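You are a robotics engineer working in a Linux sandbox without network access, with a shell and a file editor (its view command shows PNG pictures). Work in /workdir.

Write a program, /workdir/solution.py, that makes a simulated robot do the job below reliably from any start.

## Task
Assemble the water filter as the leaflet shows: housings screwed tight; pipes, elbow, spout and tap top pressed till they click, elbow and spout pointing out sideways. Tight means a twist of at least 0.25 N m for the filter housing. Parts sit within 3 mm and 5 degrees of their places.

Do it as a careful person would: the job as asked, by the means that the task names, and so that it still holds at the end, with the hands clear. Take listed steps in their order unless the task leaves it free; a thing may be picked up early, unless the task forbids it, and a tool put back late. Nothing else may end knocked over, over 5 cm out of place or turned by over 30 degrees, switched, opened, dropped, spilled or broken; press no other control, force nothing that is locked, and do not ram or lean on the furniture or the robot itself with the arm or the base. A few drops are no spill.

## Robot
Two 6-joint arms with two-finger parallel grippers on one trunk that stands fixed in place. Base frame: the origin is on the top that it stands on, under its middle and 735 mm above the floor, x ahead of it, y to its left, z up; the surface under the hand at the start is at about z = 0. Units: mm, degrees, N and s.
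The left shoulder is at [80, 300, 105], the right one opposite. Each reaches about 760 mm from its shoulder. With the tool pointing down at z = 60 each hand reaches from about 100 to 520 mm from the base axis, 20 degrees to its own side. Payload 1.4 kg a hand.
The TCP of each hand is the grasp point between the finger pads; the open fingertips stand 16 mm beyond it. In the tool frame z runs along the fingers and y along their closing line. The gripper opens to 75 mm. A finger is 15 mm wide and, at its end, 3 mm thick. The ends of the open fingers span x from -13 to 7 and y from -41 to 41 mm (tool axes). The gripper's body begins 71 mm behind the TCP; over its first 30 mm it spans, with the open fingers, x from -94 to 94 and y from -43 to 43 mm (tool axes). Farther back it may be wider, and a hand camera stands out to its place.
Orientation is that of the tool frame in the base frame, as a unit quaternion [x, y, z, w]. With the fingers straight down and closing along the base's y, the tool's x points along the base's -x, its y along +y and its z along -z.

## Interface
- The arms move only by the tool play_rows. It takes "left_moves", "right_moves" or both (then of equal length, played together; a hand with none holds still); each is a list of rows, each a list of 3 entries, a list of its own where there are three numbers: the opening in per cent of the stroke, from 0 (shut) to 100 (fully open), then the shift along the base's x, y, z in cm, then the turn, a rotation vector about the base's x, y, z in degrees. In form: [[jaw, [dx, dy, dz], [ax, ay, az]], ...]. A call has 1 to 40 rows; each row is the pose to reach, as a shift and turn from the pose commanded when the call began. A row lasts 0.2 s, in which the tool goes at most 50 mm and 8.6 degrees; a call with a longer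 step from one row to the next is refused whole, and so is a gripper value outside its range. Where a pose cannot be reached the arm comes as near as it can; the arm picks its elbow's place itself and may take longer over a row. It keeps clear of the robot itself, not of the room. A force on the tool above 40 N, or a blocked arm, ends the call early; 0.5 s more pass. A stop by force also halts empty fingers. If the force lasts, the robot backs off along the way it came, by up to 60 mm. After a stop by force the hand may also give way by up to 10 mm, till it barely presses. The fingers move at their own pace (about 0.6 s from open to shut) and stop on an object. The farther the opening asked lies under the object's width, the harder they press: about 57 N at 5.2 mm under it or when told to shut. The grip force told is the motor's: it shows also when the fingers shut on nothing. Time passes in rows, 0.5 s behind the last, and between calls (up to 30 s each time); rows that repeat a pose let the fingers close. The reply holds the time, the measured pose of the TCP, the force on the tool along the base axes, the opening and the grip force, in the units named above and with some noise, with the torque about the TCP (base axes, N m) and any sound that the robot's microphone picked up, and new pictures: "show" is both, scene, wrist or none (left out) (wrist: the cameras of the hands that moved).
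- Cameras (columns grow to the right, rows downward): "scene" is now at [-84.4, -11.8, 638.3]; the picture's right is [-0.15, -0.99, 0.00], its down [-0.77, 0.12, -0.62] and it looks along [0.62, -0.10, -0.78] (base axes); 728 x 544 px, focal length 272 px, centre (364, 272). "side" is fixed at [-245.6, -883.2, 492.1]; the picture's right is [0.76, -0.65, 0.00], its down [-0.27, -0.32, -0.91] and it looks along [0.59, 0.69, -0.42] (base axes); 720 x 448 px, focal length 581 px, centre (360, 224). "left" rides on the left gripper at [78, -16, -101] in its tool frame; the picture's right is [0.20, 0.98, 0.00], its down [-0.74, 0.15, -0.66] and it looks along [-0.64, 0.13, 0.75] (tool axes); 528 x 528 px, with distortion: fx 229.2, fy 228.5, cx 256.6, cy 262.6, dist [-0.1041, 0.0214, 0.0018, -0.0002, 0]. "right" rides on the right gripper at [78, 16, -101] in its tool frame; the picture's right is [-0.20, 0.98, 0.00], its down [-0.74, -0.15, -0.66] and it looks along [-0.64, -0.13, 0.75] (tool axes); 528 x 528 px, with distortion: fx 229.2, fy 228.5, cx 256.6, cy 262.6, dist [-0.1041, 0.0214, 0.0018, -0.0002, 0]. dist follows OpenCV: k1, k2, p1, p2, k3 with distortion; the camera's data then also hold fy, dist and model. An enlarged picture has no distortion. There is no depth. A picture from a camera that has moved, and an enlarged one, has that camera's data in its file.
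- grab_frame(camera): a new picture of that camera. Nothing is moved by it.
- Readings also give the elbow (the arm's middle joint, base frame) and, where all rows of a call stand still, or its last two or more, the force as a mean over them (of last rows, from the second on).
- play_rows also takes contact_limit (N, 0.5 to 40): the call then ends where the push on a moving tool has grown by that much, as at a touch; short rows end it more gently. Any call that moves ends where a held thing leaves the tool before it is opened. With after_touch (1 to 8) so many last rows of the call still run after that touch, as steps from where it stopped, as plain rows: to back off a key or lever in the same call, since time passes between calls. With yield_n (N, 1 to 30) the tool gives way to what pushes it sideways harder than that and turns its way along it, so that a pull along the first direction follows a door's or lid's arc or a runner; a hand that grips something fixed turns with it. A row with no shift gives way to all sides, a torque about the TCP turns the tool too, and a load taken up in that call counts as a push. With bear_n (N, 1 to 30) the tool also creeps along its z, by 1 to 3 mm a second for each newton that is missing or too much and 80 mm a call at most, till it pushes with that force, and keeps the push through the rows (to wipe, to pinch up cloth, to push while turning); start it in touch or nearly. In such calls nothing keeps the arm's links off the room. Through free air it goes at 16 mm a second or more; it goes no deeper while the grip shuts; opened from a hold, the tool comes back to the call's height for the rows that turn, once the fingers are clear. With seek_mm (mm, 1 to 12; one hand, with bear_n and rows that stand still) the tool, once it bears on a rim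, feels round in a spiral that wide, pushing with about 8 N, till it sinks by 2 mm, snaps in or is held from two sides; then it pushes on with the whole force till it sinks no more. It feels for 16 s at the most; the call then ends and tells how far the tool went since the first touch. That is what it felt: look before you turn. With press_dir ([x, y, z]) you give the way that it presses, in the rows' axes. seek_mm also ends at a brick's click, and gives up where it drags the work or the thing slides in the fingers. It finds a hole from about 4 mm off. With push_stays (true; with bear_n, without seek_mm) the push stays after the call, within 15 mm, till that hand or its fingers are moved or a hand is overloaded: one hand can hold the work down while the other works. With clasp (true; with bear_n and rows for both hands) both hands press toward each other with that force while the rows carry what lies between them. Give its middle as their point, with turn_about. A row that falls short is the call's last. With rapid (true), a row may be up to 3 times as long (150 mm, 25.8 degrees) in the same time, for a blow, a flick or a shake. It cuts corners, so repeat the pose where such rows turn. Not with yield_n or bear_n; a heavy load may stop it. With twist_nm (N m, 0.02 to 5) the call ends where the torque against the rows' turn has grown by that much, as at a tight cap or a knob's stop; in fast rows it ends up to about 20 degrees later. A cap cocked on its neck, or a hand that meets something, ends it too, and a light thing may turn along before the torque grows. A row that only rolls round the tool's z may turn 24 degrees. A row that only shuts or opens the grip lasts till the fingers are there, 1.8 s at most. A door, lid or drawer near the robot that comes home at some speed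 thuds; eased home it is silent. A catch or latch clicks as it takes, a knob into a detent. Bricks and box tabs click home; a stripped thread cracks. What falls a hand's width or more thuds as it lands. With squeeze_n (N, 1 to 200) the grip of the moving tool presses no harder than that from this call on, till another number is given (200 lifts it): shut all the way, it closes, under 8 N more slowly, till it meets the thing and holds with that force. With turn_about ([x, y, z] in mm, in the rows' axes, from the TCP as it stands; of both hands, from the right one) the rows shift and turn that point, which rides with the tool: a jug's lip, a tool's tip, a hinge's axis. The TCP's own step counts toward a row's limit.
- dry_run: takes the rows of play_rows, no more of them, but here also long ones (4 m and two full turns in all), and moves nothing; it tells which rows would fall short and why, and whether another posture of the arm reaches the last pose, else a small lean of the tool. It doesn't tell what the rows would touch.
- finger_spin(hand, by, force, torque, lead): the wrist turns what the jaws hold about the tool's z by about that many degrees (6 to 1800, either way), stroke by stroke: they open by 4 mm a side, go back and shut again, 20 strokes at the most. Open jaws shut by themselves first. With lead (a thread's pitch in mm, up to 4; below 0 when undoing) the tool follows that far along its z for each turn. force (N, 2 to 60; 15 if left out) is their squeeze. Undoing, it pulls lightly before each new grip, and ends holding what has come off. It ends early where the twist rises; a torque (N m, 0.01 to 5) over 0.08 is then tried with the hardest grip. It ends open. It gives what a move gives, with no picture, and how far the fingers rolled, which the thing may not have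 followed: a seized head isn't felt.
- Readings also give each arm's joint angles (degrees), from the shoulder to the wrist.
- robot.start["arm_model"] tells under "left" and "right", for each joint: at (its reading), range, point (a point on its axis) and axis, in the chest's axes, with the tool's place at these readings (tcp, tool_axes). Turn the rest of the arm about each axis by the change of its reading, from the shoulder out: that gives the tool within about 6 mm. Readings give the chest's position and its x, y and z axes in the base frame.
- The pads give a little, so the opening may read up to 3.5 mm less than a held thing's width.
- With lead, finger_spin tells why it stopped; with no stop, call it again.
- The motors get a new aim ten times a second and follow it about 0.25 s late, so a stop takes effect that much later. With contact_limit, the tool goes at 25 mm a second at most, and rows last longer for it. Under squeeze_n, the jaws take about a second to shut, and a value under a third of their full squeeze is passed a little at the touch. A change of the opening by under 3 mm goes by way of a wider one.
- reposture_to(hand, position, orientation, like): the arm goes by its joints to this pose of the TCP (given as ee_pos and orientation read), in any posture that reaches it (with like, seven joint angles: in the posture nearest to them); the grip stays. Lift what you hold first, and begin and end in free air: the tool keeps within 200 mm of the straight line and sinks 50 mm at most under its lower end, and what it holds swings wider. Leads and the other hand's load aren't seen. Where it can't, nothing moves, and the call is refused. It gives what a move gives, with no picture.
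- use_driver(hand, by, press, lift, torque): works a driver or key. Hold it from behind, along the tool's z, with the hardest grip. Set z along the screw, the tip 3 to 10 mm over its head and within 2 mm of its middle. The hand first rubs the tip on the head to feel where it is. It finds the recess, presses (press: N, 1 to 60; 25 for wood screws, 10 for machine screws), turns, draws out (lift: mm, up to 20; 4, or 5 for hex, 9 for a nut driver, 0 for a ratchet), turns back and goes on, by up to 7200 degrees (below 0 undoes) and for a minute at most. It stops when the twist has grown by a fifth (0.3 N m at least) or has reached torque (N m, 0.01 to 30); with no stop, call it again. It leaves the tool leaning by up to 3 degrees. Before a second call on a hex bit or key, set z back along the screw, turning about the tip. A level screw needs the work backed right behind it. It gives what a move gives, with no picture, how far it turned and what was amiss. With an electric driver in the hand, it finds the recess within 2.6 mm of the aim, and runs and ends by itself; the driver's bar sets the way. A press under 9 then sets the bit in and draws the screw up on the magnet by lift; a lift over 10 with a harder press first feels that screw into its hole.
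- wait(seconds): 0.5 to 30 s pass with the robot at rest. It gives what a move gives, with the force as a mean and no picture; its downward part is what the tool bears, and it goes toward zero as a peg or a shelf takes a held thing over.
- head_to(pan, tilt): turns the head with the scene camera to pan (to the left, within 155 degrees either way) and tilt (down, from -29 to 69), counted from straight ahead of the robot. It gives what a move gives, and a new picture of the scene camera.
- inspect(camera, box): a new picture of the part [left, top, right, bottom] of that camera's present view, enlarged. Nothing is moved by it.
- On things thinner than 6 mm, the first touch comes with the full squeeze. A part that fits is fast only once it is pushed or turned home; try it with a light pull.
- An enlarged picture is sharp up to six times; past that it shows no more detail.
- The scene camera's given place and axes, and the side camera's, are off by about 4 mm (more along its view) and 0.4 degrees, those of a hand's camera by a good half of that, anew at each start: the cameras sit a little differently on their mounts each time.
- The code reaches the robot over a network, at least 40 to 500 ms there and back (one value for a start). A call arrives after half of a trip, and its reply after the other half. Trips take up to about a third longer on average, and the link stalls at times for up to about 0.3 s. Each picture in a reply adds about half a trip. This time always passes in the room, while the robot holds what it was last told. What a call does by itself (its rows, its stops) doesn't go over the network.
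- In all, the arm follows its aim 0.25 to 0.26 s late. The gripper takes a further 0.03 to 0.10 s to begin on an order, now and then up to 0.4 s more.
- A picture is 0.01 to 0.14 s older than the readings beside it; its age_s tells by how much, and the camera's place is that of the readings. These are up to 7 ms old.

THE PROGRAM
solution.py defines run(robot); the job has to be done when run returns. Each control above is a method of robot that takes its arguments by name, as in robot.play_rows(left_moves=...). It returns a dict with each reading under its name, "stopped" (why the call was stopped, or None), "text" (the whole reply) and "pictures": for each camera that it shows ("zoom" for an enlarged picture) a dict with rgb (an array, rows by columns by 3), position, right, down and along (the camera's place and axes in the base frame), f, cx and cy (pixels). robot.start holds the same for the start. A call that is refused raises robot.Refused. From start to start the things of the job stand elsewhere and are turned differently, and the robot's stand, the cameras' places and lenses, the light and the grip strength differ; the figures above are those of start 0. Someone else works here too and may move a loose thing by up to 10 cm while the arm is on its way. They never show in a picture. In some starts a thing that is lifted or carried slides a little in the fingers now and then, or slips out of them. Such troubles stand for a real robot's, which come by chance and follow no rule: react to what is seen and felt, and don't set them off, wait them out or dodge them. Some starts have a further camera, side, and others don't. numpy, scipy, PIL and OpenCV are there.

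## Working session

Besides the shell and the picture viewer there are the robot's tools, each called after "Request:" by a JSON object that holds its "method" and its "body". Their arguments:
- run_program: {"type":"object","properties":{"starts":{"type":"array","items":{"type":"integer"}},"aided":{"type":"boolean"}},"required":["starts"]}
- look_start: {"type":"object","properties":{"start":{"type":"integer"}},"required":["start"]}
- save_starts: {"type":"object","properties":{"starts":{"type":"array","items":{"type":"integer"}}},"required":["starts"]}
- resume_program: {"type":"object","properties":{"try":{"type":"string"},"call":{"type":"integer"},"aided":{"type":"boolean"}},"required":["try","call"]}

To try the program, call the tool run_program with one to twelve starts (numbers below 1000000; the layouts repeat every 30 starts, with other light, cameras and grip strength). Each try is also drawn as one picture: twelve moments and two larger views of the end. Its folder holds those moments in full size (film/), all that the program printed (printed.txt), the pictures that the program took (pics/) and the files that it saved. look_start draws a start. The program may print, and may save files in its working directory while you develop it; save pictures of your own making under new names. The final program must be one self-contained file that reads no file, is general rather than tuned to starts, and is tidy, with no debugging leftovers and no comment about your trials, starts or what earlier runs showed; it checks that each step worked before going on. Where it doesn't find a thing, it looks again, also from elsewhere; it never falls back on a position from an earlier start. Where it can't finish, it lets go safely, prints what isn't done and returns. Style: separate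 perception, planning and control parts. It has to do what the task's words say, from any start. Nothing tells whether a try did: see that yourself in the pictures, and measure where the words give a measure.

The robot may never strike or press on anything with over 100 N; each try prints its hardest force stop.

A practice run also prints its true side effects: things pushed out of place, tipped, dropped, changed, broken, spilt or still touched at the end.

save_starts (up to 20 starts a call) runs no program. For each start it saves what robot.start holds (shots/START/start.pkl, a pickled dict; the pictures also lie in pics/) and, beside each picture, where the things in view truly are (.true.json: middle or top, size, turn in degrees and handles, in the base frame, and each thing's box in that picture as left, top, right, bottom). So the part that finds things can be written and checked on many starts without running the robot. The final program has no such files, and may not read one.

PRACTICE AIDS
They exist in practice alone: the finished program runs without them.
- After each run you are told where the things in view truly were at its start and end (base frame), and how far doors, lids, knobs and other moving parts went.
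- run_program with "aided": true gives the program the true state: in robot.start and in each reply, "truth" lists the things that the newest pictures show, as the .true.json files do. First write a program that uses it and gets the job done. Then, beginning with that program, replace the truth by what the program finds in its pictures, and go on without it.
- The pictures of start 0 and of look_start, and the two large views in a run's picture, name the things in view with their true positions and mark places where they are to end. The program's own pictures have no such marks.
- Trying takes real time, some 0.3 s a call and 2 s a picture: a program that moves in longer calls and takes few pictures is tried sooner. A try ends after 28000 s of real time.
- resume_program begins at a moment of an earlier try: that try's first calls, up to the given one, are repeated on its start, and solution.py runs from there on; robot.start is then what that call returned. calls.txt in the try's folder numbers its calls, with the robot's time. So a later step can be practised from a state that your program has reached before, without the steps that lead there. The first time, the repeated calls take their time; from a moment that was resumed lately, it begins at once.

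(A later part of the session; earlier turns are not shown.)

```bash
cd /workdir && cat src/s25_catalogue.py
```

```text
from s20_shapes import *  #DEV

# ======================================================================================
# CATALOGUE: the parts, the base, the work board and the robot's own body.
# A part's frame has its origin at the bottom and z up, as it stands once it is fitted.
# ======================================================================================


def tipped(*degrees, axis=0):
    return [turn(axis, angle * DEG) for angle in degrees]


class Kind:
    """A sort of part.
    grips: (a, b, half width, closing direction or None for any) lines along which it may be pinched.
    rests: the ways it lies on a flat top. shaky: for each, what it costs to leave it so.
    leans: further ways to look for it.
    entry: how far it slides into its place. hover: the height above its place from which it is lowered.
    drop: how far above its place it may be let go. finish: what makes it fast. pinned: it enters by a pin.
    play: how far it may lie aside in its place. sure: the share of its outline that a clear sighting shows."""

    def __init__(self, name, solids, colour, grips, rests, entry, drop, leans=(), twin=None, is_round=True,
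                 hover=None, finish=None, body=None, sure=0.55, pinned=False, shaky=None, play=0.8):
        self.name, self.shape, self.colour, self.grips = name, Shape(solids), colour, grips
        self.rests, self.leans, self.is_round, self.finish, self.sure = rests, list(leans), is_round, finish, sure
        self.entry, self.drop, self.hover, self.pinned = entry, drop, hover or entry + 13.0, pinned
        self.leeway, self.shaky, self.play = 0.0 if finish else drop - 3.0, shaky or [0.0] * len(rests), play
        self.twins = np.array([np.eye(4)] + ([] if twin is None else [twin]))
        self.body = Rods.of(body) if body else self.shape.rods
        self.hull = thinned(self.shape.skin, np.clip(self.shape.reach / 5, 4.0, 10.0))
        self.corners = self.shape.skin[ConvexHull(self.shape.skin).vertices]

    def equals(self, steps):
        """Moves that leave the part looking the same."""
        spins = turn(2, np.arange(steps if self.is_round else 1) * 2 * math.pi / steps)
        return (self.twins[:, None] @ spins).reshape(-1, 4, 4)

    def apart(self, A, B):
        """The distance and the angle between two poses of the part."""
        best = []
        for twin in self.twins:
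            C = A @ twin
            angle = angle_between(C[:3, 2], B[:3, 2]) if self.is_round else norm(difference(C, B)[3:])
            best.append((angle, norm(apply(C, self.shape.middle) - apply(B, self.shape.middle))))
        return min(best)[::-1]

    def levelled(self, T):
        """The pose turned about the part's middle to the nearest way of lying on a flat top."""
        up, ups = T[2, :3], (np.array(self.rests)[:, None] @ self.twins)[..., 2, :3].reshape(-1, 3)
        if self.is_round:
            ups = np.c_[np.outer(norm(ups[:, :2]), unit(up[:2] + 1e-9)), ups[:, 2]]
        nearest = ups[(ups @ up).argmax()]
        rotation = exp_rotation(unit(np.cross(nearest, up)) * angle_between(nearest, up))
        return T @ pose(rotation, self.shape.middle - rotation @ self.shape.middle)


def end_for_end(length):
    return shift(z=length) @ turn(0, math.pi)


def cartridge_kind(name, tint):
    return Kind(name, [rod(0, 100, 18.05, tint, bore=6.1)], tint, [(30, 100, 18.0, None)], tipped(0, 90),
                entry=24.1, drop=3.0, twin=end_for_end(100.0))


def spout_solids():
    arc = [(30 - 30 * math.cos(t), 0, 143 + 30 * math.sin(t)) for t in np.linspace(0, math.pi, 9)]
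    bends = [(0, 0, 52)] + arc + [(60, 0, 128)]
    return ([rod(0, 14, 4.8, CHROME, rims=(1, 0)), rod(14, 46, 12.0, CHROME), rod(46, 52, 12.0, CHROME, 5.5, rims=(0, 0))]
            + [rod(a, b, 5.0, CHROME, rims=(0, b is bends[-1])) for a, b in zip(bends, bends[1:])])


def pipe_solids():
    solids = [rod((-14.5, 0, 26.4), (14.5, 0, 26.4), 6.0, BLUE, rims=(0, 0))]
    for x in (-20, 20):
        solids += [rod((x, 0, 0), (x, 0, 13.2), 3.85, BLUE, rims=(1, 0)), rod((x, 0, 13.2), (x, 0, 34.5), 6.5, NEUTRAL)]
    return solids


RING = Kind("seal ring", [rod(0, 4.6, 29.5, RED, bore=24.7)], RED, [(0, 4.6, 29.5, None)], tipped(0),
            entry=16.9, drop=9.0, leans=tipped(15, 30, 45, 60, 80), twin=end_for_end(4.6), sure=0.65)
SEDIMENT = cartridge_kind("white sediment cartridge", WHITE)
CARBON = cartridge_kind("black carbon cartridge", BLACK)
RESIN = cartridge_kind("orange resin cartridge", ORANGE)
GUIDE = Kind("top guide", [rod(0, 9.5, 5.4, NEUTRAL, rims=(1, 0)), rod(9.5, 19.8, 16.0, NEUTRAL),
                           rod(19.8, 23, 16.0, NEUTRAL, 13.0, rims=(0, 1))], NEUTRAL,
             [(9.5, 19.8, 16.0, None)], tipped(0, 41.5, 90, 180), entry=9.5, drop=5.2, pinned=True, play=2.0)
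HOUSING = Kind("housing", [rod(0, 16, 27.6, BLUE, bore=25.4), rod(16, 96.7, 27.2, ANY, rims=(0, 0), clear=True),
                           rod(96.7, 116, 27.4, BLUE), rod(116, 119, 27.4, BLUE, 24.5, rims=(0, 1))], BLUE,
               [(40, 116, 27.4, None)], tipped(0, 90, 180), entry=13.2, drop=10.2, hover=122.0, finish="screw",
               body=[rod(0, 119, 27.6, BLUE)], sure=0.43)
PIPE = Kind("link pipe", pipe_solids(), BLUE,
            [((-13, 0, 26.4), (13, 0, 26.4), 6.0, None), (13.2, 34.5, 26.5, EX)]
            + [((x - 3.5, 0, 17.25), (x + 3.5, 0, 17.25), 17.25, EZ) for x in (-20, 20)], tipped(0, 90, 180),
            entry=10.2, drop=5.0, leans=tipped(60, 120), twin=turn(2, math.pi), is_round=False, finish="click",
            sure=0.5, pinned=True, shaky=(25.0, 0.0, 2.0))
ELBOW = Kind("elbow", [rod(0, 13.6, 3.97, GREEN, rims=(1, 0)), rod(13.6, 37.6, 7.42, GREEN),
                       rod((5, 0, 29.05), (27.0, 0, 29.05), 5.35, GREEN, rims=(0, 1))], GREEN,
             [(13.6, 37.6, 7.42, None), ((9.8, 0, 23.7), (9.8, 0, 34.4), 17.2, EX), (1.0, 11.3, 3.97, EX),
              ((11.3, 0, 29.05), (26.3, 0, 29.05), 5.35, EZ), ((-3.6, 0, 18.8), (3.6, 0, 18.8), 18.8, EZ)],
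             [turn(0, side * 90 * DEG) @ turn(2, side * -4.4 * DEG) for side in (1, -1)] + tipped(180),
             entry=10.6, drop=5.0, leans=tipped(0, 55, -55) + tipped(-90, axis=1), is_round=False, finish="click",
             pinned=True, shaky=(0.0, 0.0, 6.0))
TRIM = Kind("trim ring", [rod(0, 11.5, 20.0, CHROME, bore=10.65)], CHROME, [(0, 11.5, 20.0, None)], tipped(0),
            entry=12.8, drop=6.0, leans=tipped(25, 50, 90), twin=end_for_end(11.5), sure=0.52)
SPOUT = Kind("spout", spout_solids(), CHROME, [(14, 46, 12.0, None), (54, 140, 5.0, None)], tipped(93, -93),
             entry=14.0, drop=5.0, is_round=False, finish="click", sure=0.42, pinned=True)
SPOUT_STEM = Shape(spout_solids()[:4])
TAP = Kind("tap top", [rod(0, 20, 16.0, BLUE, bore=4.0, bores=(1, 0)), rod(20, 22, 16.0, BLUE, 14.0, rims=(0, 1))],
           BLUE, [(0, 20, 16.0, None)], tipped(0, 90, 180), entry=13.9, drop=6.0, leans=tipped(25), finish="click")

# The base's frame: origin in the middle of its top, x toward the spout.
NECKS = [(x, 27.0) for x in (-110.0, -25.0, 60.0)]
SOCKETS = [(x, -44.0) for x in (-140.0, -87.5, -47.5, -2.5, 37.5)]
BASE_HEIGHT = 36.7
BASE_BLOCK = Block.box((-165, -70, -BASE_HEIGHT), (165, 70, 0))


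def upright(xy, height, radius, bore=0.0, foot=0.0, tint=NEUTRAL, rims=(1, 1)):
    return rod((*xy, foot), (*xy, height), radius, tint, bore=bore, rims=rims, bores=(0, 1))


def base_shape():
    solids = [upright(xy, 16.9, 23.75, 19.4) for xy in NECKS] + [upright(xy, 24.1, 5.42, rims=(0, 1)) for xy in NECKS]
    solids += [upright(xy, 9.6, 8.43, 4.3) for xy in SOCKETS] + [upright((135, 30), 12.8, 9.9, 5.33)]
    solids += [upright((135, -40), 3.5, 11.0), upright((135, -40), 16.4, 3.6, foot=3.5, tint=ANY, rims=(0, 1))]
    lines = [((-158, s * 69.85, -2.9), (158, s * 69.85, -2.9), s * EY, EZ, NEUTRAL) for s in (1, -1)]
    lines += [((s * 164.7, -63, -2.9), (s * 164.7, 63, -2.9), s * EX, EZ, NEUTRAL) for s in (1, -1)]
    return Shape(solids, lines, [Block.box((-162, -67, -BASE_HEIGHT), (162, 67, -3.5))])


def box_rim(low, high, radius):
    """Rods along the twelve edges of a box."""
    corners = np.array(list(itertools.product(*zip(low, high))), float)
    return Rods.of([rod(a, b, radius, ANY) for a, b in itertools.combinations(corners, 2) if np.sum(a != b) == 1])


BASE = base_shape()
BASE_RIM = box_rim((-163, -68, 2 - BASE_HEIGHT), (163, 68, -2), 5.0)

# The leaflet's steps in their order: the kind of part and its place on the base.
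STEPS = ([(RING, shift(*xy)) for xy in NECKS]
         + [(kind, shift(*xy)) for kind, xy in zip((SEDIMENT, CARBON, RESIN), NECKS)]
         + [(GUIDE, shift(*xy, 90.5)) for xy in NECKS]
         + [(HOUSING, shift(*xy, 3.7)) for xy in NECKS]
         + [(PIPE, shift(x, -44.0, -0.6)) for x in (-67.5, 17.5)]
         + [(ELBOW, shift(-140.0, -44.0, -1.0) @ turn(2, math.pi)), (TRIM, shift(135.0, 30.0)),
            (SPOUT, shift(135.0, 30.0, -1.2)), (TAP, shift(135.0, -40.0, 2.5))])

# Where a part can be stood upright and loose, to be taken anew: on the base, and in the holders of the board.
BASE_SOCKETS = {ELBOW: [shift(-140.0, -44.0, -1.0), shift(135.0, 30.0, -0.8)], SPOUT: [shift(135.0, 30.0, -1.2)]}
SMALL_HOLDERS, BIG_HOLDER = [(6.2, -214.9), (6.2, -254.9), (6.2, -299.9), (6.2, -339.9), (8.2, -406.8)], (96.4, -240.0)
BOARD_SOCKETS = {ELBOW: [shift(*xy) for xy in SMALL_HOLDERS], SPOUT: [shift(*BIG_HOLDER)],
                 PIPE: [shift(6.2, y) @ turn(2, math.pi / 2) for y in (-234.9, -319.9)]}
THREAD_PITCH, THREAD_TURNS = 3.0, 3.0

# The board's frame: origin on its top, x away from the robot. Holders, leaflet and walls are fixed to it.
BOARD_TOP = 12.0
BOARD_BLOCK = Block.box((-133.5, -449, -60), (371, 449, 0))
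LEAFLET_BLOCK = Block([(x, y, z) for y in (-19, -443) for x, z in ((177, 0), (330, 264), (371, 264), (371, 0))])
HOLDERS = [[upright((-78.8, y), 12.3, 11.15, 6.1) for y in (225.1, 310.2, 395.2)],
           [upright(xy, 10.6, 9.9, 4.7) for xy in SMALL_HOLDERS], [upright(BIG_HOLDER, 31.5, 17.0, 12.6)]]
SOCKET_HOLDERS = Shape(HOLDERS[1] + HOLDERS[2])
RAILS = [rod((x, y - 31, 4.4), (x, y + 31, 4.4), 3.6, NEUTRAL) for x in (-95.5, -63.0) for y in (-225, -310, -395)]
BOARD = Shape(sum(HOLDERS, []), [((-133.3, -440, -1), (-133.3, 440, -1), -EX, EZ, ANY),
                                 ((371.4, 20, -1), (371.4, 440, -1), EX, EZ, ANY),
                                 ((-120, 449.1, -1), (360, 449.1, -1), EY, EZ, ANY),
                                 ((-120, -449.1, -1), (150, -449.1, -1), -EY, EZ, ANY),
                                 ((177.1, -20, 2), (177.1, -441, 2), -EZ, -EX, NEUTRAL)])
BOARD_RIM = Rods.of([rod((*a, -5), (*b, -5), 6.0, ANY) for a, b in zip(
    ((-133, -449), (-133, 449), (371, 620), (371, -449)), ((-133, 449), (371, 449), (371, -449), (-133, -449)))])
TABLE_HALF_WIDTH = 620.0
BOARD_SOLIDS = ([BOARD_BLOCK, LEAFLET_BLOCK, Rods.of(RAILS)] + [Rods.of(group) for group in HOLDERS]
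                + [Block.box((372, -2000, -500), (900, 2000, 1500)),
                   Block.box((-1500, TABLE_HALF_WIDTH + 5, -500), (900, 2000, 1500))])

# What stands still in the robot's frame: the table, the head's pole and the feet of the arms.
TABLE_BLOCK = Block.box((-2000, -2000, -500), (2000, 2000, 0))
ROBOT_SOLIDS = [Rods.of([rod((0, 0, 0), (0, 0, 40), 58, ANY), rod((0, 0, 0), (-90, 0, 700), 34, ANY)])]
for foot in ARM_FOOT.values():
    ROBOT_SOLIDS += [Block.box(foot + (-38, -105, -5), foot + (42, 105, 8)),
                     Rods.of([rod(foot, foot + (0, 0, 70), 46, ANY)])]
SELF_MARGIN = 11.0
KEEP_OUT = [solid.grown(SELF_MARGIN) if isinstance(solid, Rods) else solid for solid in ROBOT_SOLIDS]

# The hand in the tool frame. A finger by its sections: z, the x of its back edge, its thickness.
FINGER_FRONT, FINGER_TIP, FULL_OPENING = 6.5, 16.0, 75.0
FINGER_SECTIONS = np.array([(16, -8, 3), (8, -13, 4.5), (0, -20, 6), (-10, -29, 8), (-23, -40, 12), (-42, -61, 18),
                            (-53, -96, 23), (-68, -96, 23)], float)


def finger_back(z):
    return np.interp(-z, -FINGER_SECTIONS[:, 0], FINGER_SECTIONS[:, 1])


def hand_spheres():
    """Rows of x, y, z, radius, the finger that the sphere moves with, and the gap to leave round it."""
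    rows = []
    for z in (14.4, 10.5, 5.5, -1.5, -10.5, -22.0, -37.0, -56.0):
        r = np.interp(-z, -FINGER_SECTIONS[:, 0], FINGER_SECTIONS[:, 2]) / 2
        back, front = finger_back(z) + r, FINGER_FRONT - r
        rows += [(x, side * r, z, r, side, np.interp(-z, (-10, 20, 56), (0.7, 2.0, 4.0))) for side in (1, -1)
                 for x in np.linspace(back, front, 2 + int((front - back) / max(5.0, 2.2 * r)))]
    rows += [(x, y, -75, 15, 0, 4) for x in (-80, -56, -32, -9) for y in (-29, 0, 29)]
    rows += [(-44, 0, z, 30, 0, 5) for z in (-105, -135, -165)] + [(-80, 0, -97, 17, 0, 5)]
    rows += [(x, 0, -116 + 0.1 * x, 11, 0, 4) for x in (-5, 15, 35, 55)] + [(78, 0, -104, 22, 0, 4)]
    return np.array(rows, float)


HAND = hand_spheres()
FINGERTIPS = HAND[:, 2] > 0.0
HAND_SAMPLE = (np.arange(len(HAND)) % 3 == 0) | (HAND[:, 2] < -90.0)
CAMERA_SIDE = {"left": -16.0, "right": 16.0}
# Spheres that cover the arm: the link that they ride on, x, y, z, radius.
ARM = np.array([(1, 0, 0, z, 46) for z in (130, 195, 264)] + [(2, -55, 0, z, 42) for z in (15, 70, 130, 190)]
               + [(2, -60, y, 245, 36) for y in (-18, 18)] + [(3, 0, 0, 40, 36), (3, 0, 0, 74, 36), (3, -55, 0, 74, 34)], float)


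def hand_points(hand, opening):
    """The centres of the hand's spheres in the tool frame, for one opening or for several."""
    points = HAND[:, :3] + np.asarray(opening, float)[..., None, None] / 2 * HAND[:, 4:5] * EY
    points[..., 1] += CAMERA_SIDE[hand] * np.clip((HAND[:, 0] + 5) / 83, 0, 1) * (HAND[:, 2] < -100)
    return points


def arm_points(frames):
    return np.stack([apply(frames[int(row[0])], row[1:4]) for row in ARM], -2)


def arm_solid(hand, q):
    """A whole arm as rods."""
    f = link_frames(hand, q)
    ends = [((0, 0, 0, 50), (0, 20, 0, 105), 46), ((1, 0, 0, -25), (1, 0, 0, 290), 46), ((2, -55, 0, -20), (2, -60, 0, 270), 42),
            ((3, 0, 0, 0), (3, -15, 0, 100), 46), ((6, -44, 0, -166), (6, -44, 0, -55), 62), ((6, -12, 0, -60), (6, -4, 0, 16), 52),
            ((6, -10, 0, -112), (6, 96, 0, -104), 34)]
    return Rods.of([rod(apply(f[a[0]], a[1:]), apply(f[b[0]], b[1:]), radius, ANY) for a, b, radius in ends])


@functools.lru_cache(maxsize=64)
def finger_screens(opening):
    """The two fingers as solids that hide things from the hand's camera, a little larger than they are."""
    front = [(x, y, z + 2.0 * (z > 15)) for z, back, thick in FINGER_SECTIONS[:6]
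             for x in (back - 2.0, FINGER_FRONT + 1.5) for y in (-0.8, thick + 2.0)]
    rear = [(x, y, z) for x in (-98, FINGER_FRONT + 1.5) for y in (-1, 25) for z in (-48, -70)]
    return [Block((np.array(corners) + (0, opening / 2, 0)) * (1, side, 1)) for side in (1, -1) for corners in (front, rear)]
```

```bash
cd /workdir && cat src/s30_vision.py src/s50_calibration.py
```

```text
from s25_catalogue import *  #DEV

# ======================================================================================
# PERCEPTION, LOW LEVEL: pictures, their edges and colours, and fitting shapes to them.
# ======================================================================================

BINS = 8


def ramp(value, low, high):
    return np.clip((value - low) / (high - low), 0.0, 1.0)


class View:
    """One picture with its camera. T (camera to world) may be replaced by a better estimate."""

    def __init__(self, picture, white=(1.0, 1.0, 1.0)):
        self.rgb = np.ascontiguousarray(picture["rgb"])
        u, _, vt = np.linalg.svd(np.stack([picture["right"], picture["down"], picture["along"]], 1))
        self.told = pose(u @ vt, picture["position"])
        self.T = self.told.copy()
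        self.f = np.array([picture["f"], picture.get("fy", picture["f"])], float)
        self.centre = np.array([picture["cx"], picture["cy"]], float) - 0.5
        self.dist = np.asarray(picture.get("dist", np.zeros(5)), float)
        self.size = np.array(self.rgb.shape[1::-1])
        self.white = np.asarray(white, np.float32)
        self.screens, self.blur = [], 1.0
        self._made = {}

    @property
    def eye(self):
        return self.T[:3, 3]

    def halved(self):
        """The same view with half as many pixels each way."""
        half = copy.copy(self)
        half.size, half.f, half.centre, half._made = self.size // 2, self.f / 2, (self.centre - 0.5) / 2, {}
        half.rgb = cv2.resize(self.rgb[:half.size[1] * 2, :half.size[0] * 2], tuple(half.size.tolist()),
                              interpolation=cv2.INTER_AREA)
        half.blur = 0.6
        return half

    def project(self, points):
        c = (points - self.T[:3, 3]) @ self.T[:3, :3]
        p = c[..., :2] / np.maximum(c[..., 2:], 1e-3)
        if self.dist.any():
            p = np.clip(p, -50.0, 50.0)
            k1, k2, p1, p2, _ = self.dist
            x, y = p[..., 0], p[..., 1]
            r2 = x * x + y * y
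            scale = 1 + r2 * (k1 + k2 * r2)
            p = np.stack([x * scale + 2 * p1 * x * y + p2 * (r2 + 2 * x * x),
                          y * scale + 2 * p2 * x * y + p1 * (r2 + 2 * y * y)], -1)
        return p * self.f + self.centre

    def rays(self, pixels):
        p = (np.asarray(pixels, float).reshape(-1, 2) - self.centre) / self.f
        if self.dist.any():
            p = cv2.undistortPoints(p[:, None], np.eye(3), self.dist)[:, 0]
        return unit(np.c_[p, np.ones(len(p))]) @ self.T[:3, :3].T

    def on_plane(self, pixels, height):
        rays = self.rays(pixels)
        return self.eye + rays * ((height - self.eye[2]) / np.minimum(rays[:, 2], -1e-3))[:, None]

    def pixel_size(self, point):
        """Millimetres per pixel at a point."""
        return max((point - self.eye) @ self.T[:3, 2], 20.0) / self.f[0]

    def table_scale(self):
        """Millimetres per pixel where the middle of the picture meets the table."""
        return min(self.pixel_size(self.on_plane(self.size / 2, 0.0)[0]), 1500.0 / self.f[0])

    def inside(self, pixels, border=2):
        return ((pixels > border) & (pixels < self.size - 1 - border)).all(-1)

    def hidden(self, points, screens=()):
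        """Which points are behind the robot (self.screens) or behind further solids."""
        out = np.zeros(len(points), bool)
        for screen in list(self.screens) + list(screens):
            out |= screen.hide(points, self.eye)
        return out

    def covered(self, solids, grow=2):
        """The mask of the pixels in which solids appear."""
        mask = np.zeros(self.rgb.shape[:2], np.uint8)
        for hull in (hull for solid in solids for hull in solid.hulls()):
            if ((hull - self.eye) @ self.T[:3, 2]).min() > 5.0:
                cv2.fillConvexPoly(mask, cv2.convexHull(self.project(hull).clip(-9e3, 9e3).round().astype(np.int32)), 1)
        return cv2.dilate(mask, np.ones((2 * grow + 1,) * 2, np.uint8)) > 0

    def made(self, key, make):
        if key not in self._made:
            self._made[key] = make()
        return self._made[key]

    def release(self, name):
        self._made = {key: value for key, value in self._made.items() if key[0] != name}

    def colours(self):
        return self.made("colours", lambda: cv2.GaussianBlur(self.rgb.astype(np.float32), (0, 0), self.blur) / self.white)

    def gradients(self):
        def make():
            colours = self.colours()
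            scale = 0.125 / math.sqrt(3) / (cv2.blur(colours, (7, 7)) + 14.0)
            vivid = (2.0 * np.eye(3) - 1.0 / 3.0).astype(np.float32)
            return tuple(cv2.transform(cv2.Sobel(colours, cv2.CV_32F, dx, 1 - dx) * scale, vivid) for dx in (1, 0))
        return self.made("gradients", make)

    def tint(self, tint):
        return tint_likeness(self.colours(), tint)

    def edge_maps(self, spread):
        """For each direction of the normal, how strong an edge lies within spread pixels."""
        def crests():
            gx, gy = self.gradients()
            xx, yy, xy = (cv2.GaussianBlur(cv2.transform(p, np.ones((1, 3), np.float32)), (0, 0), 1.0)
                          for p in (gx * gx, gy * gy, gx * gy))
            size, twice = cv2.cartToPolar(xx - yy, 2 * xy)
            strength = np.sqrt(size)
            nx, ny = cv2.polarToCart(np.full_like(twice, 1.5), twice / 2)
            x, y = np.meshgrid(*(np.arange(n, dtype=np.float32) for n in self.size))
            beside = np.maximum(*(cv2.remap(strength, x + s * nx, y + s * ny, cv2.INTER_LINEAR) for s in (1, -1)))
            return np.where(strength >= beside, saturate(strength), 0.0).astype(np.float32), twice

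        def make():
            strength, twice = crests()
            disc = cv2.getStructuringElement(cv2.MORPH_ELLIPSE, (2 * spread + 1,) * 2)
            maps = np.empty((BINS,) + strength.shape, np.uint8)
            for k in range(BINS):
                match = strength * ramp(np.cos(twice - np.float32(2 * math.pi * k / BINS)), 0.55, 0.88)
                maps[k] = cv2.blur(cv2.dilate((255 * match).astype(np.uint8), disc), (spread + 1 | 1,) * 2)
            return maps
        return self.made(("edges", spread), make)


def saturate(strength):
    """Edge contrast (log brightness per pixel) as a share from 0 to 1."""
    square = np.maximum(strength - 0.004, 0.0) ** 2
    return square / (square + 0.016 ** 2)


def tint_likeness(colours, tint):
    """How well white-balanced colours (..., 3) suit a tint, from 0 to 1."""
    r, g, b = (colours[..., k] + 4.0 for k in range(3))
    if tint == RED:
        return ramp(r / np.maximum(g, b), 1.45, 2.0) * ramp(g / b, 1.75, 1.4)
    if tint == GREEN:
        return ramp(g / np.maximum(r, b), 1.15, 1.45)
    if tint == BLUE:
        return ramp(b / r, 1.35, 1.9) * ramp(b / g, 1.1, 1.3)
    if tint == ORANGE:
        return ramp(r / g, 1.35, 1.6) * ramp(g / b, 1.4, 1.8)
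    if tint in (ANY, CHROME):
        return np.ones_like(r)
    neutral = ramp(r / b, 1.42, 1.22) * ramp(b / r, 1.6, 1.3) * ramp(g / np.maximum(r, b), 1.25, 1.1)
    if tint == WHITE:
        return neutral * ramp(g, 35.0, 70.0)
    if tint == BLACK:
        return neutral * ramp(g, 95.0, 60.0)
    return neutral


def sample(image, pixels):
    pixels = pixels.astype(np.float32)
    return cv2.remap(image, pixels[..., 0], pixels[..., 1], cv2.INTER_LINEAR, borderMode=cv2.BORDER_REPLICATE)


class Outline:
    """The visible edge points of a shape in a view; with screens None, also those hidden or out of the picture."""

    def __init__(self, view, shape, T, screens=(), spacing=5.0):
        size = view.pixel_size(apply(T, shape.middle))
        step = 2.0 ** (round(2 * math.log2(np.clip(spacing * size, 0.7, 8.0))) / 2)
        local, tangents, outward, tints, bounds = shape.outline(apply(inverse(T), view.eye), step)
        points, R = apply(T, local), T[:3, :3]
        around = view.project(points[:, None] + 0.1 * np.r_[np.zeros((1, 3)), np.eye(3)])
        pixels, slopes = around[:, 0], (around[:, 1:] - around[:, :1]) / 0.1
        along = np.einsum("nk,nkj->nj", tangents @ R.T, slopes)
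        normals = unit(np.c_[along[:, 1], -along[:, 0]])
        pull = np.einsum("nkj,nj->nk", slopes, normals)
        flip = np.where(np.sum(pull * (outward @ R.T), 1) < 0, -1.0, 1.0)[:, None]
        weights = np.clip(norm(along) * size, 0.15, 1.0)
        keep = (points - view.eye) @ view.T[:3, 2] > 10.0
        if screens is not None:
            keep &= view.inside(pixels)
            keep[keep] = ~view.hidden(points[keep] + 1.5 * unit(view.eye - points[keep]), screens)
        self.view, self.size, self.step = view, size, step
        self.share = weights[keep].sum() / max(weights.sum(), 1e-6)
        self.local, self.points, self.pixels = local[keep], points[keep], pixels[keep]
        self.normals, self.pull = (normals * flip)[keep], (pull * flip)[keep]
        shaded = (tints == WHITE) & (norm(points - view.eye) < 140.0)
        self.tints, self.bounds, self.weights = np.where(shaded, NEUTRAL, tints)[keep], bounds[keep], weights[keep]

    def __len__(self):
        return len(self.pixels)

    def edges(self, span):
        """Edge crests along each normal within span pixels: offsets and how far they can be trusted."""
        shiny = (self.tints == CHROME) & self.bounds
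        beyond = 3 + round(2.5 / self.size) if shiny.any() else 0
        steps, count = np.arange(-span - 1, span + 2 + beyond), 2 * span + 1
        pixels = self.pixels[:, None] + steps[:, None] * self.normals[:, None]
        gx, gy = (sample(g, pixels) for g in self.view.gradients())
        nx, ny = (self.normals[:, k, None, None].astype(np.float32) for k in (0, 1))
        across, along = norm(gx * nx + gy * ny), norm(gx * ny - gy * nx)
        before, here, after = (across[:, k:k + count] for k in range(3))
        crest = (here > before) & (here >= after)
        offsets = steps[1:count + 1] + crest * (after - before) / np.maximum(2 * (2 * here - before - after), 1e-9)
        trust = crest * saturate(here) * ramp(along[:, 1:count + 1] / (here + 1e-9), 0.9, 0.4)
        if beyond:
            # Chrome is full of mirrored edges: its true border has a calm background beside it.
            unrest = np.max([across[shiny, k:k + count] for k in range(4, beyond + 3)], 0)
            trust[shiny] *= 0.15 + 0.85 * ramp(unrest / (here[shiny] + 0.01), 1.1, 0.45)
        tints = set(self.tints.tolist()) - {ANY, CHROME}
        if tints:
            colours = sample(self.view.colours(), pixels[:, 1:count + 1] - 2.0 * self.normals[:, None])
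            for tint in tints:
                rows = self.tints == tint
                trust[rows] *= 0.15 + 0.85 * tint_likeness(colours[rows], tint)
        return offsets, trust

    def support(self, slack=1.5):
        """For each point, how well an edge of the picture runs through it."""
        if not len(self):
            return np.zeros(0)
        offsets, trust = self.edges(int(2 * slack) + 1)
        return (trust * np.exp(-0.5 * (offsets / slack) ** 2)).max(1)

    def lengths(self):
        """The length (mm) that each point stands for; inner edges count for less."""
        return self.weights * np.where(self.bounds, 1.0, 0.6) * self.step

    def rate(self, support):
        """From the support of each point (..., n) to a share. The weakest third of the outline, by place
        or by direction, counts extra, so that a mere pair of straight lines does not pass for a part."""
        lengths, offsets = self.lengths(), self.pixels - self.pixels.mean(0)
        axis = np.linalg.eigh(offsets.T @ offsets)[1][:, 1]
        along = offsets @ axis
        place = np.minimum(3 * (along - along.min()) / (np.ptp(along) + 1e-6), 2).astype(int)
        way = np.round(np.arctan2(self.normals @ axis, self.normals @ (-axis[1], axis[0])) / math.pi * 3).astype(int) % 3
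        groups = np.c_[np.ones(len(self)), np.eye(3)[place], np.eye(3)[way]] * lengths[:, None]
        groups = groups[:, groups.sum(0) > 0.07 * lengths.sum()]
        shares = support @ (groups / (groups.sum(0) + 0.5)).astype(np.float32)
        return (0.6 * shares[..., 0] + 0.4 * shares.min(-1)) * lengths.sum() / (lengths.sum() + 8.0)

    def tally(self, slack=1.5):
        """The length (mm) of the outline that lies on edges, and its whole visible length."""
        if len(self) < 4:
            return np.zeros(2)
        return np.array([self.rate(self.support(slack)), 1.0]) * self.lengths().sum()

    def search(self, shifts, maps):
        """The score on a view's edge maps for each shift (pixels) of the whole outline."""
        if len(self) < 4:
            return np.zeros(len(shifts))
        bins = np.round(np.arctan2(self.normals[:, 1], self.normals[:, 0]) / math.pi * BINS).astype(np.int32) % BINS
        width, height = self.view.size
        x, y = (np.round(self.pixels[:, k]).astype(np.int32) + np.round(shifts[:, k, None]).astype(np.int32)
                for k in (0, 1))
        found = maps.reshape(-1)[(bins * height + y.clip(0, height - 1)) * width + x.clip(0, width - 1)]
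        found[(x < 0) | (x >= width) | (y < 0) | (y >= height)] = 60
        return self.rate(found) / 255


def information(shift_mm, turn_deg, axes=np.eye(3)):
    """Inverse covariance of a pose step from standard deviations along and about the given axes."""
    out = np.zeros((6, 6))
    out[:3, :3] = axes @ np.diag(np.broadcast_to(shift_mm, 3).astype(float) ** -2) @ axes.T
    out[3:, 3:] = axes @ np.diag((np.broadcast_to(turn_deg, 3) * DEG) ** -2) @ axes.T
    return out


def fit_pose(T, outlines_at, expected, firmness, widths=(6.0, 3.0, 1.5, 1.0)):
    """Moves the pose T till the outlines that it gives lie on edges, held toward the expected pose.
    Returns the pose and the information that the pictures gave."""
    gained = np.zeros((6, 6))
    for width in widths:
        terms = []
        for outline in outlines_at(T):
            if len(outline) > 3:
                slopes = np.c_[outline.pull, np.cross(outline.points - T[:3, 3], outline.pull)]
                terms.append((slopes, outline.weights) + outline.edges(int(2.5 * width) + 2))
        if not terms:
            break
        slopes, weights, offsets, trust = (np.concatenate(v) for v in zip(*terms))
        rows, columns = np.nonzero(trust > 0.02)
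        offsets, trust = offsets[rows, columns], trust[rows, columns]
        step, away = np.zeros(6), difference(T, expected)
        for sigma in width * np.array([1.0, 1.0, 0.8, 0.8, 0.65, 0.65]):
            belief = trust * np.exp(-0.5 * ((offsets - (slopes @ step)[rows]) / sigma) ** 2)
            total = np.bincount(rows, belief, len(slopes))
            aim = np.bincount(rows, belief * offsets, len(slopes)) / (total + 1e-9)
            weighted = slopes.T * (weights * total / (total + 0.15) / (2.0 * sigma) ** 2)
            gained = weighted @ slopes
            step = np.linalg.solve(gained + firmness, weighted @ aim - firmness @ away)
        T = nudged(T, step)
    return T, gained
from s40_finding import *  #DEV

# ======================================================================================
# PERCEPTION, CALIBRATION: where the hands truly are, learnt from what their cameras see.
# ======================================================================================

# For each arm, means and standard deviations in degrees and millimetres, six of each:
# zero offsets, flex per N m, play, gear errors, local errors, the arm's footing, the camera's mount.
ARM_ERRORS = np.array([
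    [(0, 0.55, 0.3, 0, 0, 0), (1.1,) * 6],
    [(0, 0.02, 0.14, 0.15, 0.14, 0), (0.001, 0.08, 0.1, 0.2, 0.2, 0.001)],
    [(-0.25, -0.04, 0, 0, 0, -0.14), (0.07,) * 6],
    [(0, 0, 0, 0, -0.3, 0), (0.3,) * 6],
    [(0,) * 6, (0.1, 0.1, 0.12, 0.15, 0.15, 0.15)],
    [(0, 0, 0, 0, -0.6, 0), (7, 7, 2.5, 0.6, 0.8, 0.3)],
    [(0,) * 6, (2, 2, 2, 0.25, 0.25, 0.25)]], float)
MIDDLE_POSTURE = np.array([0.0, 0.0, 1.6, 1.0, 0.0, 0.0])
USUAL_TORQUES = np.array([0.0, 4.7, 5.6, 0.0, 0.0, 0.0])
CAMERA_AT = {hand: np.array([78.2, side, -100.3]) for hand, side in CAMERA_SIDE.items()}


def small_moves(steps, about):
    """Poses from rows of shifts (mm) and turns (degrees) about a point."""
    moves = pose(Rotation.from_rotvec(steps[..., 3:] * DEG).as_matrix(), steps[..., :3] + about)
    return moves @ pose(position=-about)


def spread(shift_mm, turn_deg):
    """The covariance of a pose step."""
    return np.linalg.inv(information(shift_mm, turn_deg))


class Calibration:
    """A Kalman filter over the errors of both arms and the pose of the base.
    A posture is (joint readings, by how many degrees the motors' aims lead them)."""

    def __init__(self):
        count = ARM_ERRORS[:, 0].size
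        self.slots = {hand: np.arange(count) + k * count for k, hand in enumerate(HANDS)}
        self.base_slots = np.arange(6) + 2 * count
        self.state = np.r_[np.tile(ARM_ERRORS[:, 0].ravel(), 2), np.zeros(6)]
        self.covariance = np.diag(np.r_[np.tile(ARM_ERRORS[:, 1].ravel(), 2), np.zeros(6)] ** 2)
        self.seen_from = {hand: np.zeros(6) for hand in HANDS}

    def errors(self, hand):
        return self.state[self.slots[hand]].reshape(-1, 6)

    def local_share(self, hand, q):
        """How much of the error last seen still holds in another posture."""
        return math.exp(-norm(q - self.seen_from[hand]) / 0.6)

    def joint_errors(self, hand, posture, errors):
        q, lead = posture
        causes = np.array([np.ones(6), gravity_torques(hand, q) - USUAL_TORQUES, np.clip(lead, -1.0, 1.0),
                           np.sin(q - MIDDLE_POSTURE), np.full(6, self.local_share(hand, q))])
        return DEG * np.sum(errors[..., :5, :] * causes, -2)

    def footing(self, hand):
        return small_moves(self.errors(hand)[5], ARM_FOOT[hand])

    def mount(self, hand):
        """The frame that the camera is truly fixed in, relative to the tool."""
        return small_moves(self.errors(hand)[6], CAMERA_AT[hand])

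    def tool(self, hand, posture):
        return self.footing(hand) @ forward(hand, posture[0] + self.joint_errors(hand, posture, self.errors(hand)))

    def joints_for(self, hand, T, lead=np.zeros(6)):
        """The readings at which the tool truly has a pose."""
        q = true = solve_joints(hand, inverse(self.footing(hand)) @ T)[0]
        for _ in range(3):
            q = true - self.joint_errors(hand, (q, lead), self.errors(hand))
        return q

    def kinematics(self, hand):
        return Kinematics(hand, self.footing(hand), DEG * self.errors(hand)[0])

    def place_view(self, view, hand, posture):
        view.T = self.tool(hand, posture) @ self.mount(hand) @ inverse(forward(hand, posture[0])) @ view.told

    def sensitivity(self, hand, posture, point):
        """How a thing at a point seems to shift and turn for each of the filter's unknowns."""
        count, h = len(self.slots[hand]), 1e-3
        errors = self.errors(hand) + h * np.r_[np.zeros((1, count)), np.eye(count)].reshape(count + 1, -1, 6)
        frames = (small_moves(errors[:, 5], ARM_FOOT[hand]) @ forward(hand, posture[0] + self.joint_errors(hand, posture, errors))
                  @ small_moves(errors[:, 6], CAMERA_AT[hand]))
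        moves = frames[0] @ inverse(frames[1:])
        slopes = np.zeros((6, len(self.state)))
        slopes[:, self.slots[hand]] = np.c_[apply(moves, point) - point, log_rotation(moves[:, :3, :3])].T / h
        return slopes

    def move_on(self, hand, q):
        """Lets the local errors fade on the way to a new posture."""
        share, slots = self.local_share(hand, q), self.slots[hand][24:30]
        self.state[slots] *= share
        self.covariance[slots] *= share
        self.covariance[:, slots] *= share
        self.covariance[slots, slots] += (1 - share ** 2) * ARM_ERRORS[4, 1] ** 2
        self.seen_from[hand] = q

    def loosen_base(self, shift_mm, turn_deg):
        self.covariance[np.ix_(self.base_slots, self.base_slots)] += spread(shift_mm, turn_deg)

    def expect(self, hand, posture, point, own_spread=None):
        """Before a fit: the sensitivity, and how firmly the thing is expected where it is thought to be.
        Without a spread of its own, the thing is the base."""
        slopes = self.sensitivity(hand, posture, point)
        if own_spread is None:
            slopes[:, self.base_slots], own_spread = np.eye(6), 0.0
        return slopes, np.linalg.inv(slopes @ self.covariance @ slopes.T + own_spread + spread(0.15, 0.04))

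    def learn(self, slopes, firmness, surprise, gained):
        """After a fit: takes in by how much it moved the thing. Returns the step of the base."""
        gain = self.covariance @ slopes.T @ firmness
        self.state += gain @ surprise
        self.covariance -= gain @ (np.linalg.inv(firmness) - np.linalg.inv(firmness + gained)) @ gain.T
        step = self.state[self.base_slots].copy()
        self.state[self.base_slots] = 0.0
        return step


class Kinematics:
    """One arm with its lasting errors, good for many poses at once."""

    def __init__(self, hand, footing, offsets):
        self.hand, self.footing, self.offsets = hand, footing, offsets

    def solve(self, T):
        return solve_joints(self.hand, inverse(self.footing) @ T, self.offsets)

    def frames(self, q):
        return [self.footing @ frame for frame in link_frames(self.hand, q + self.offsets)]

    def tool(self, q):
        return self.footing @ forward(self.hand, q + self.offsets)
```

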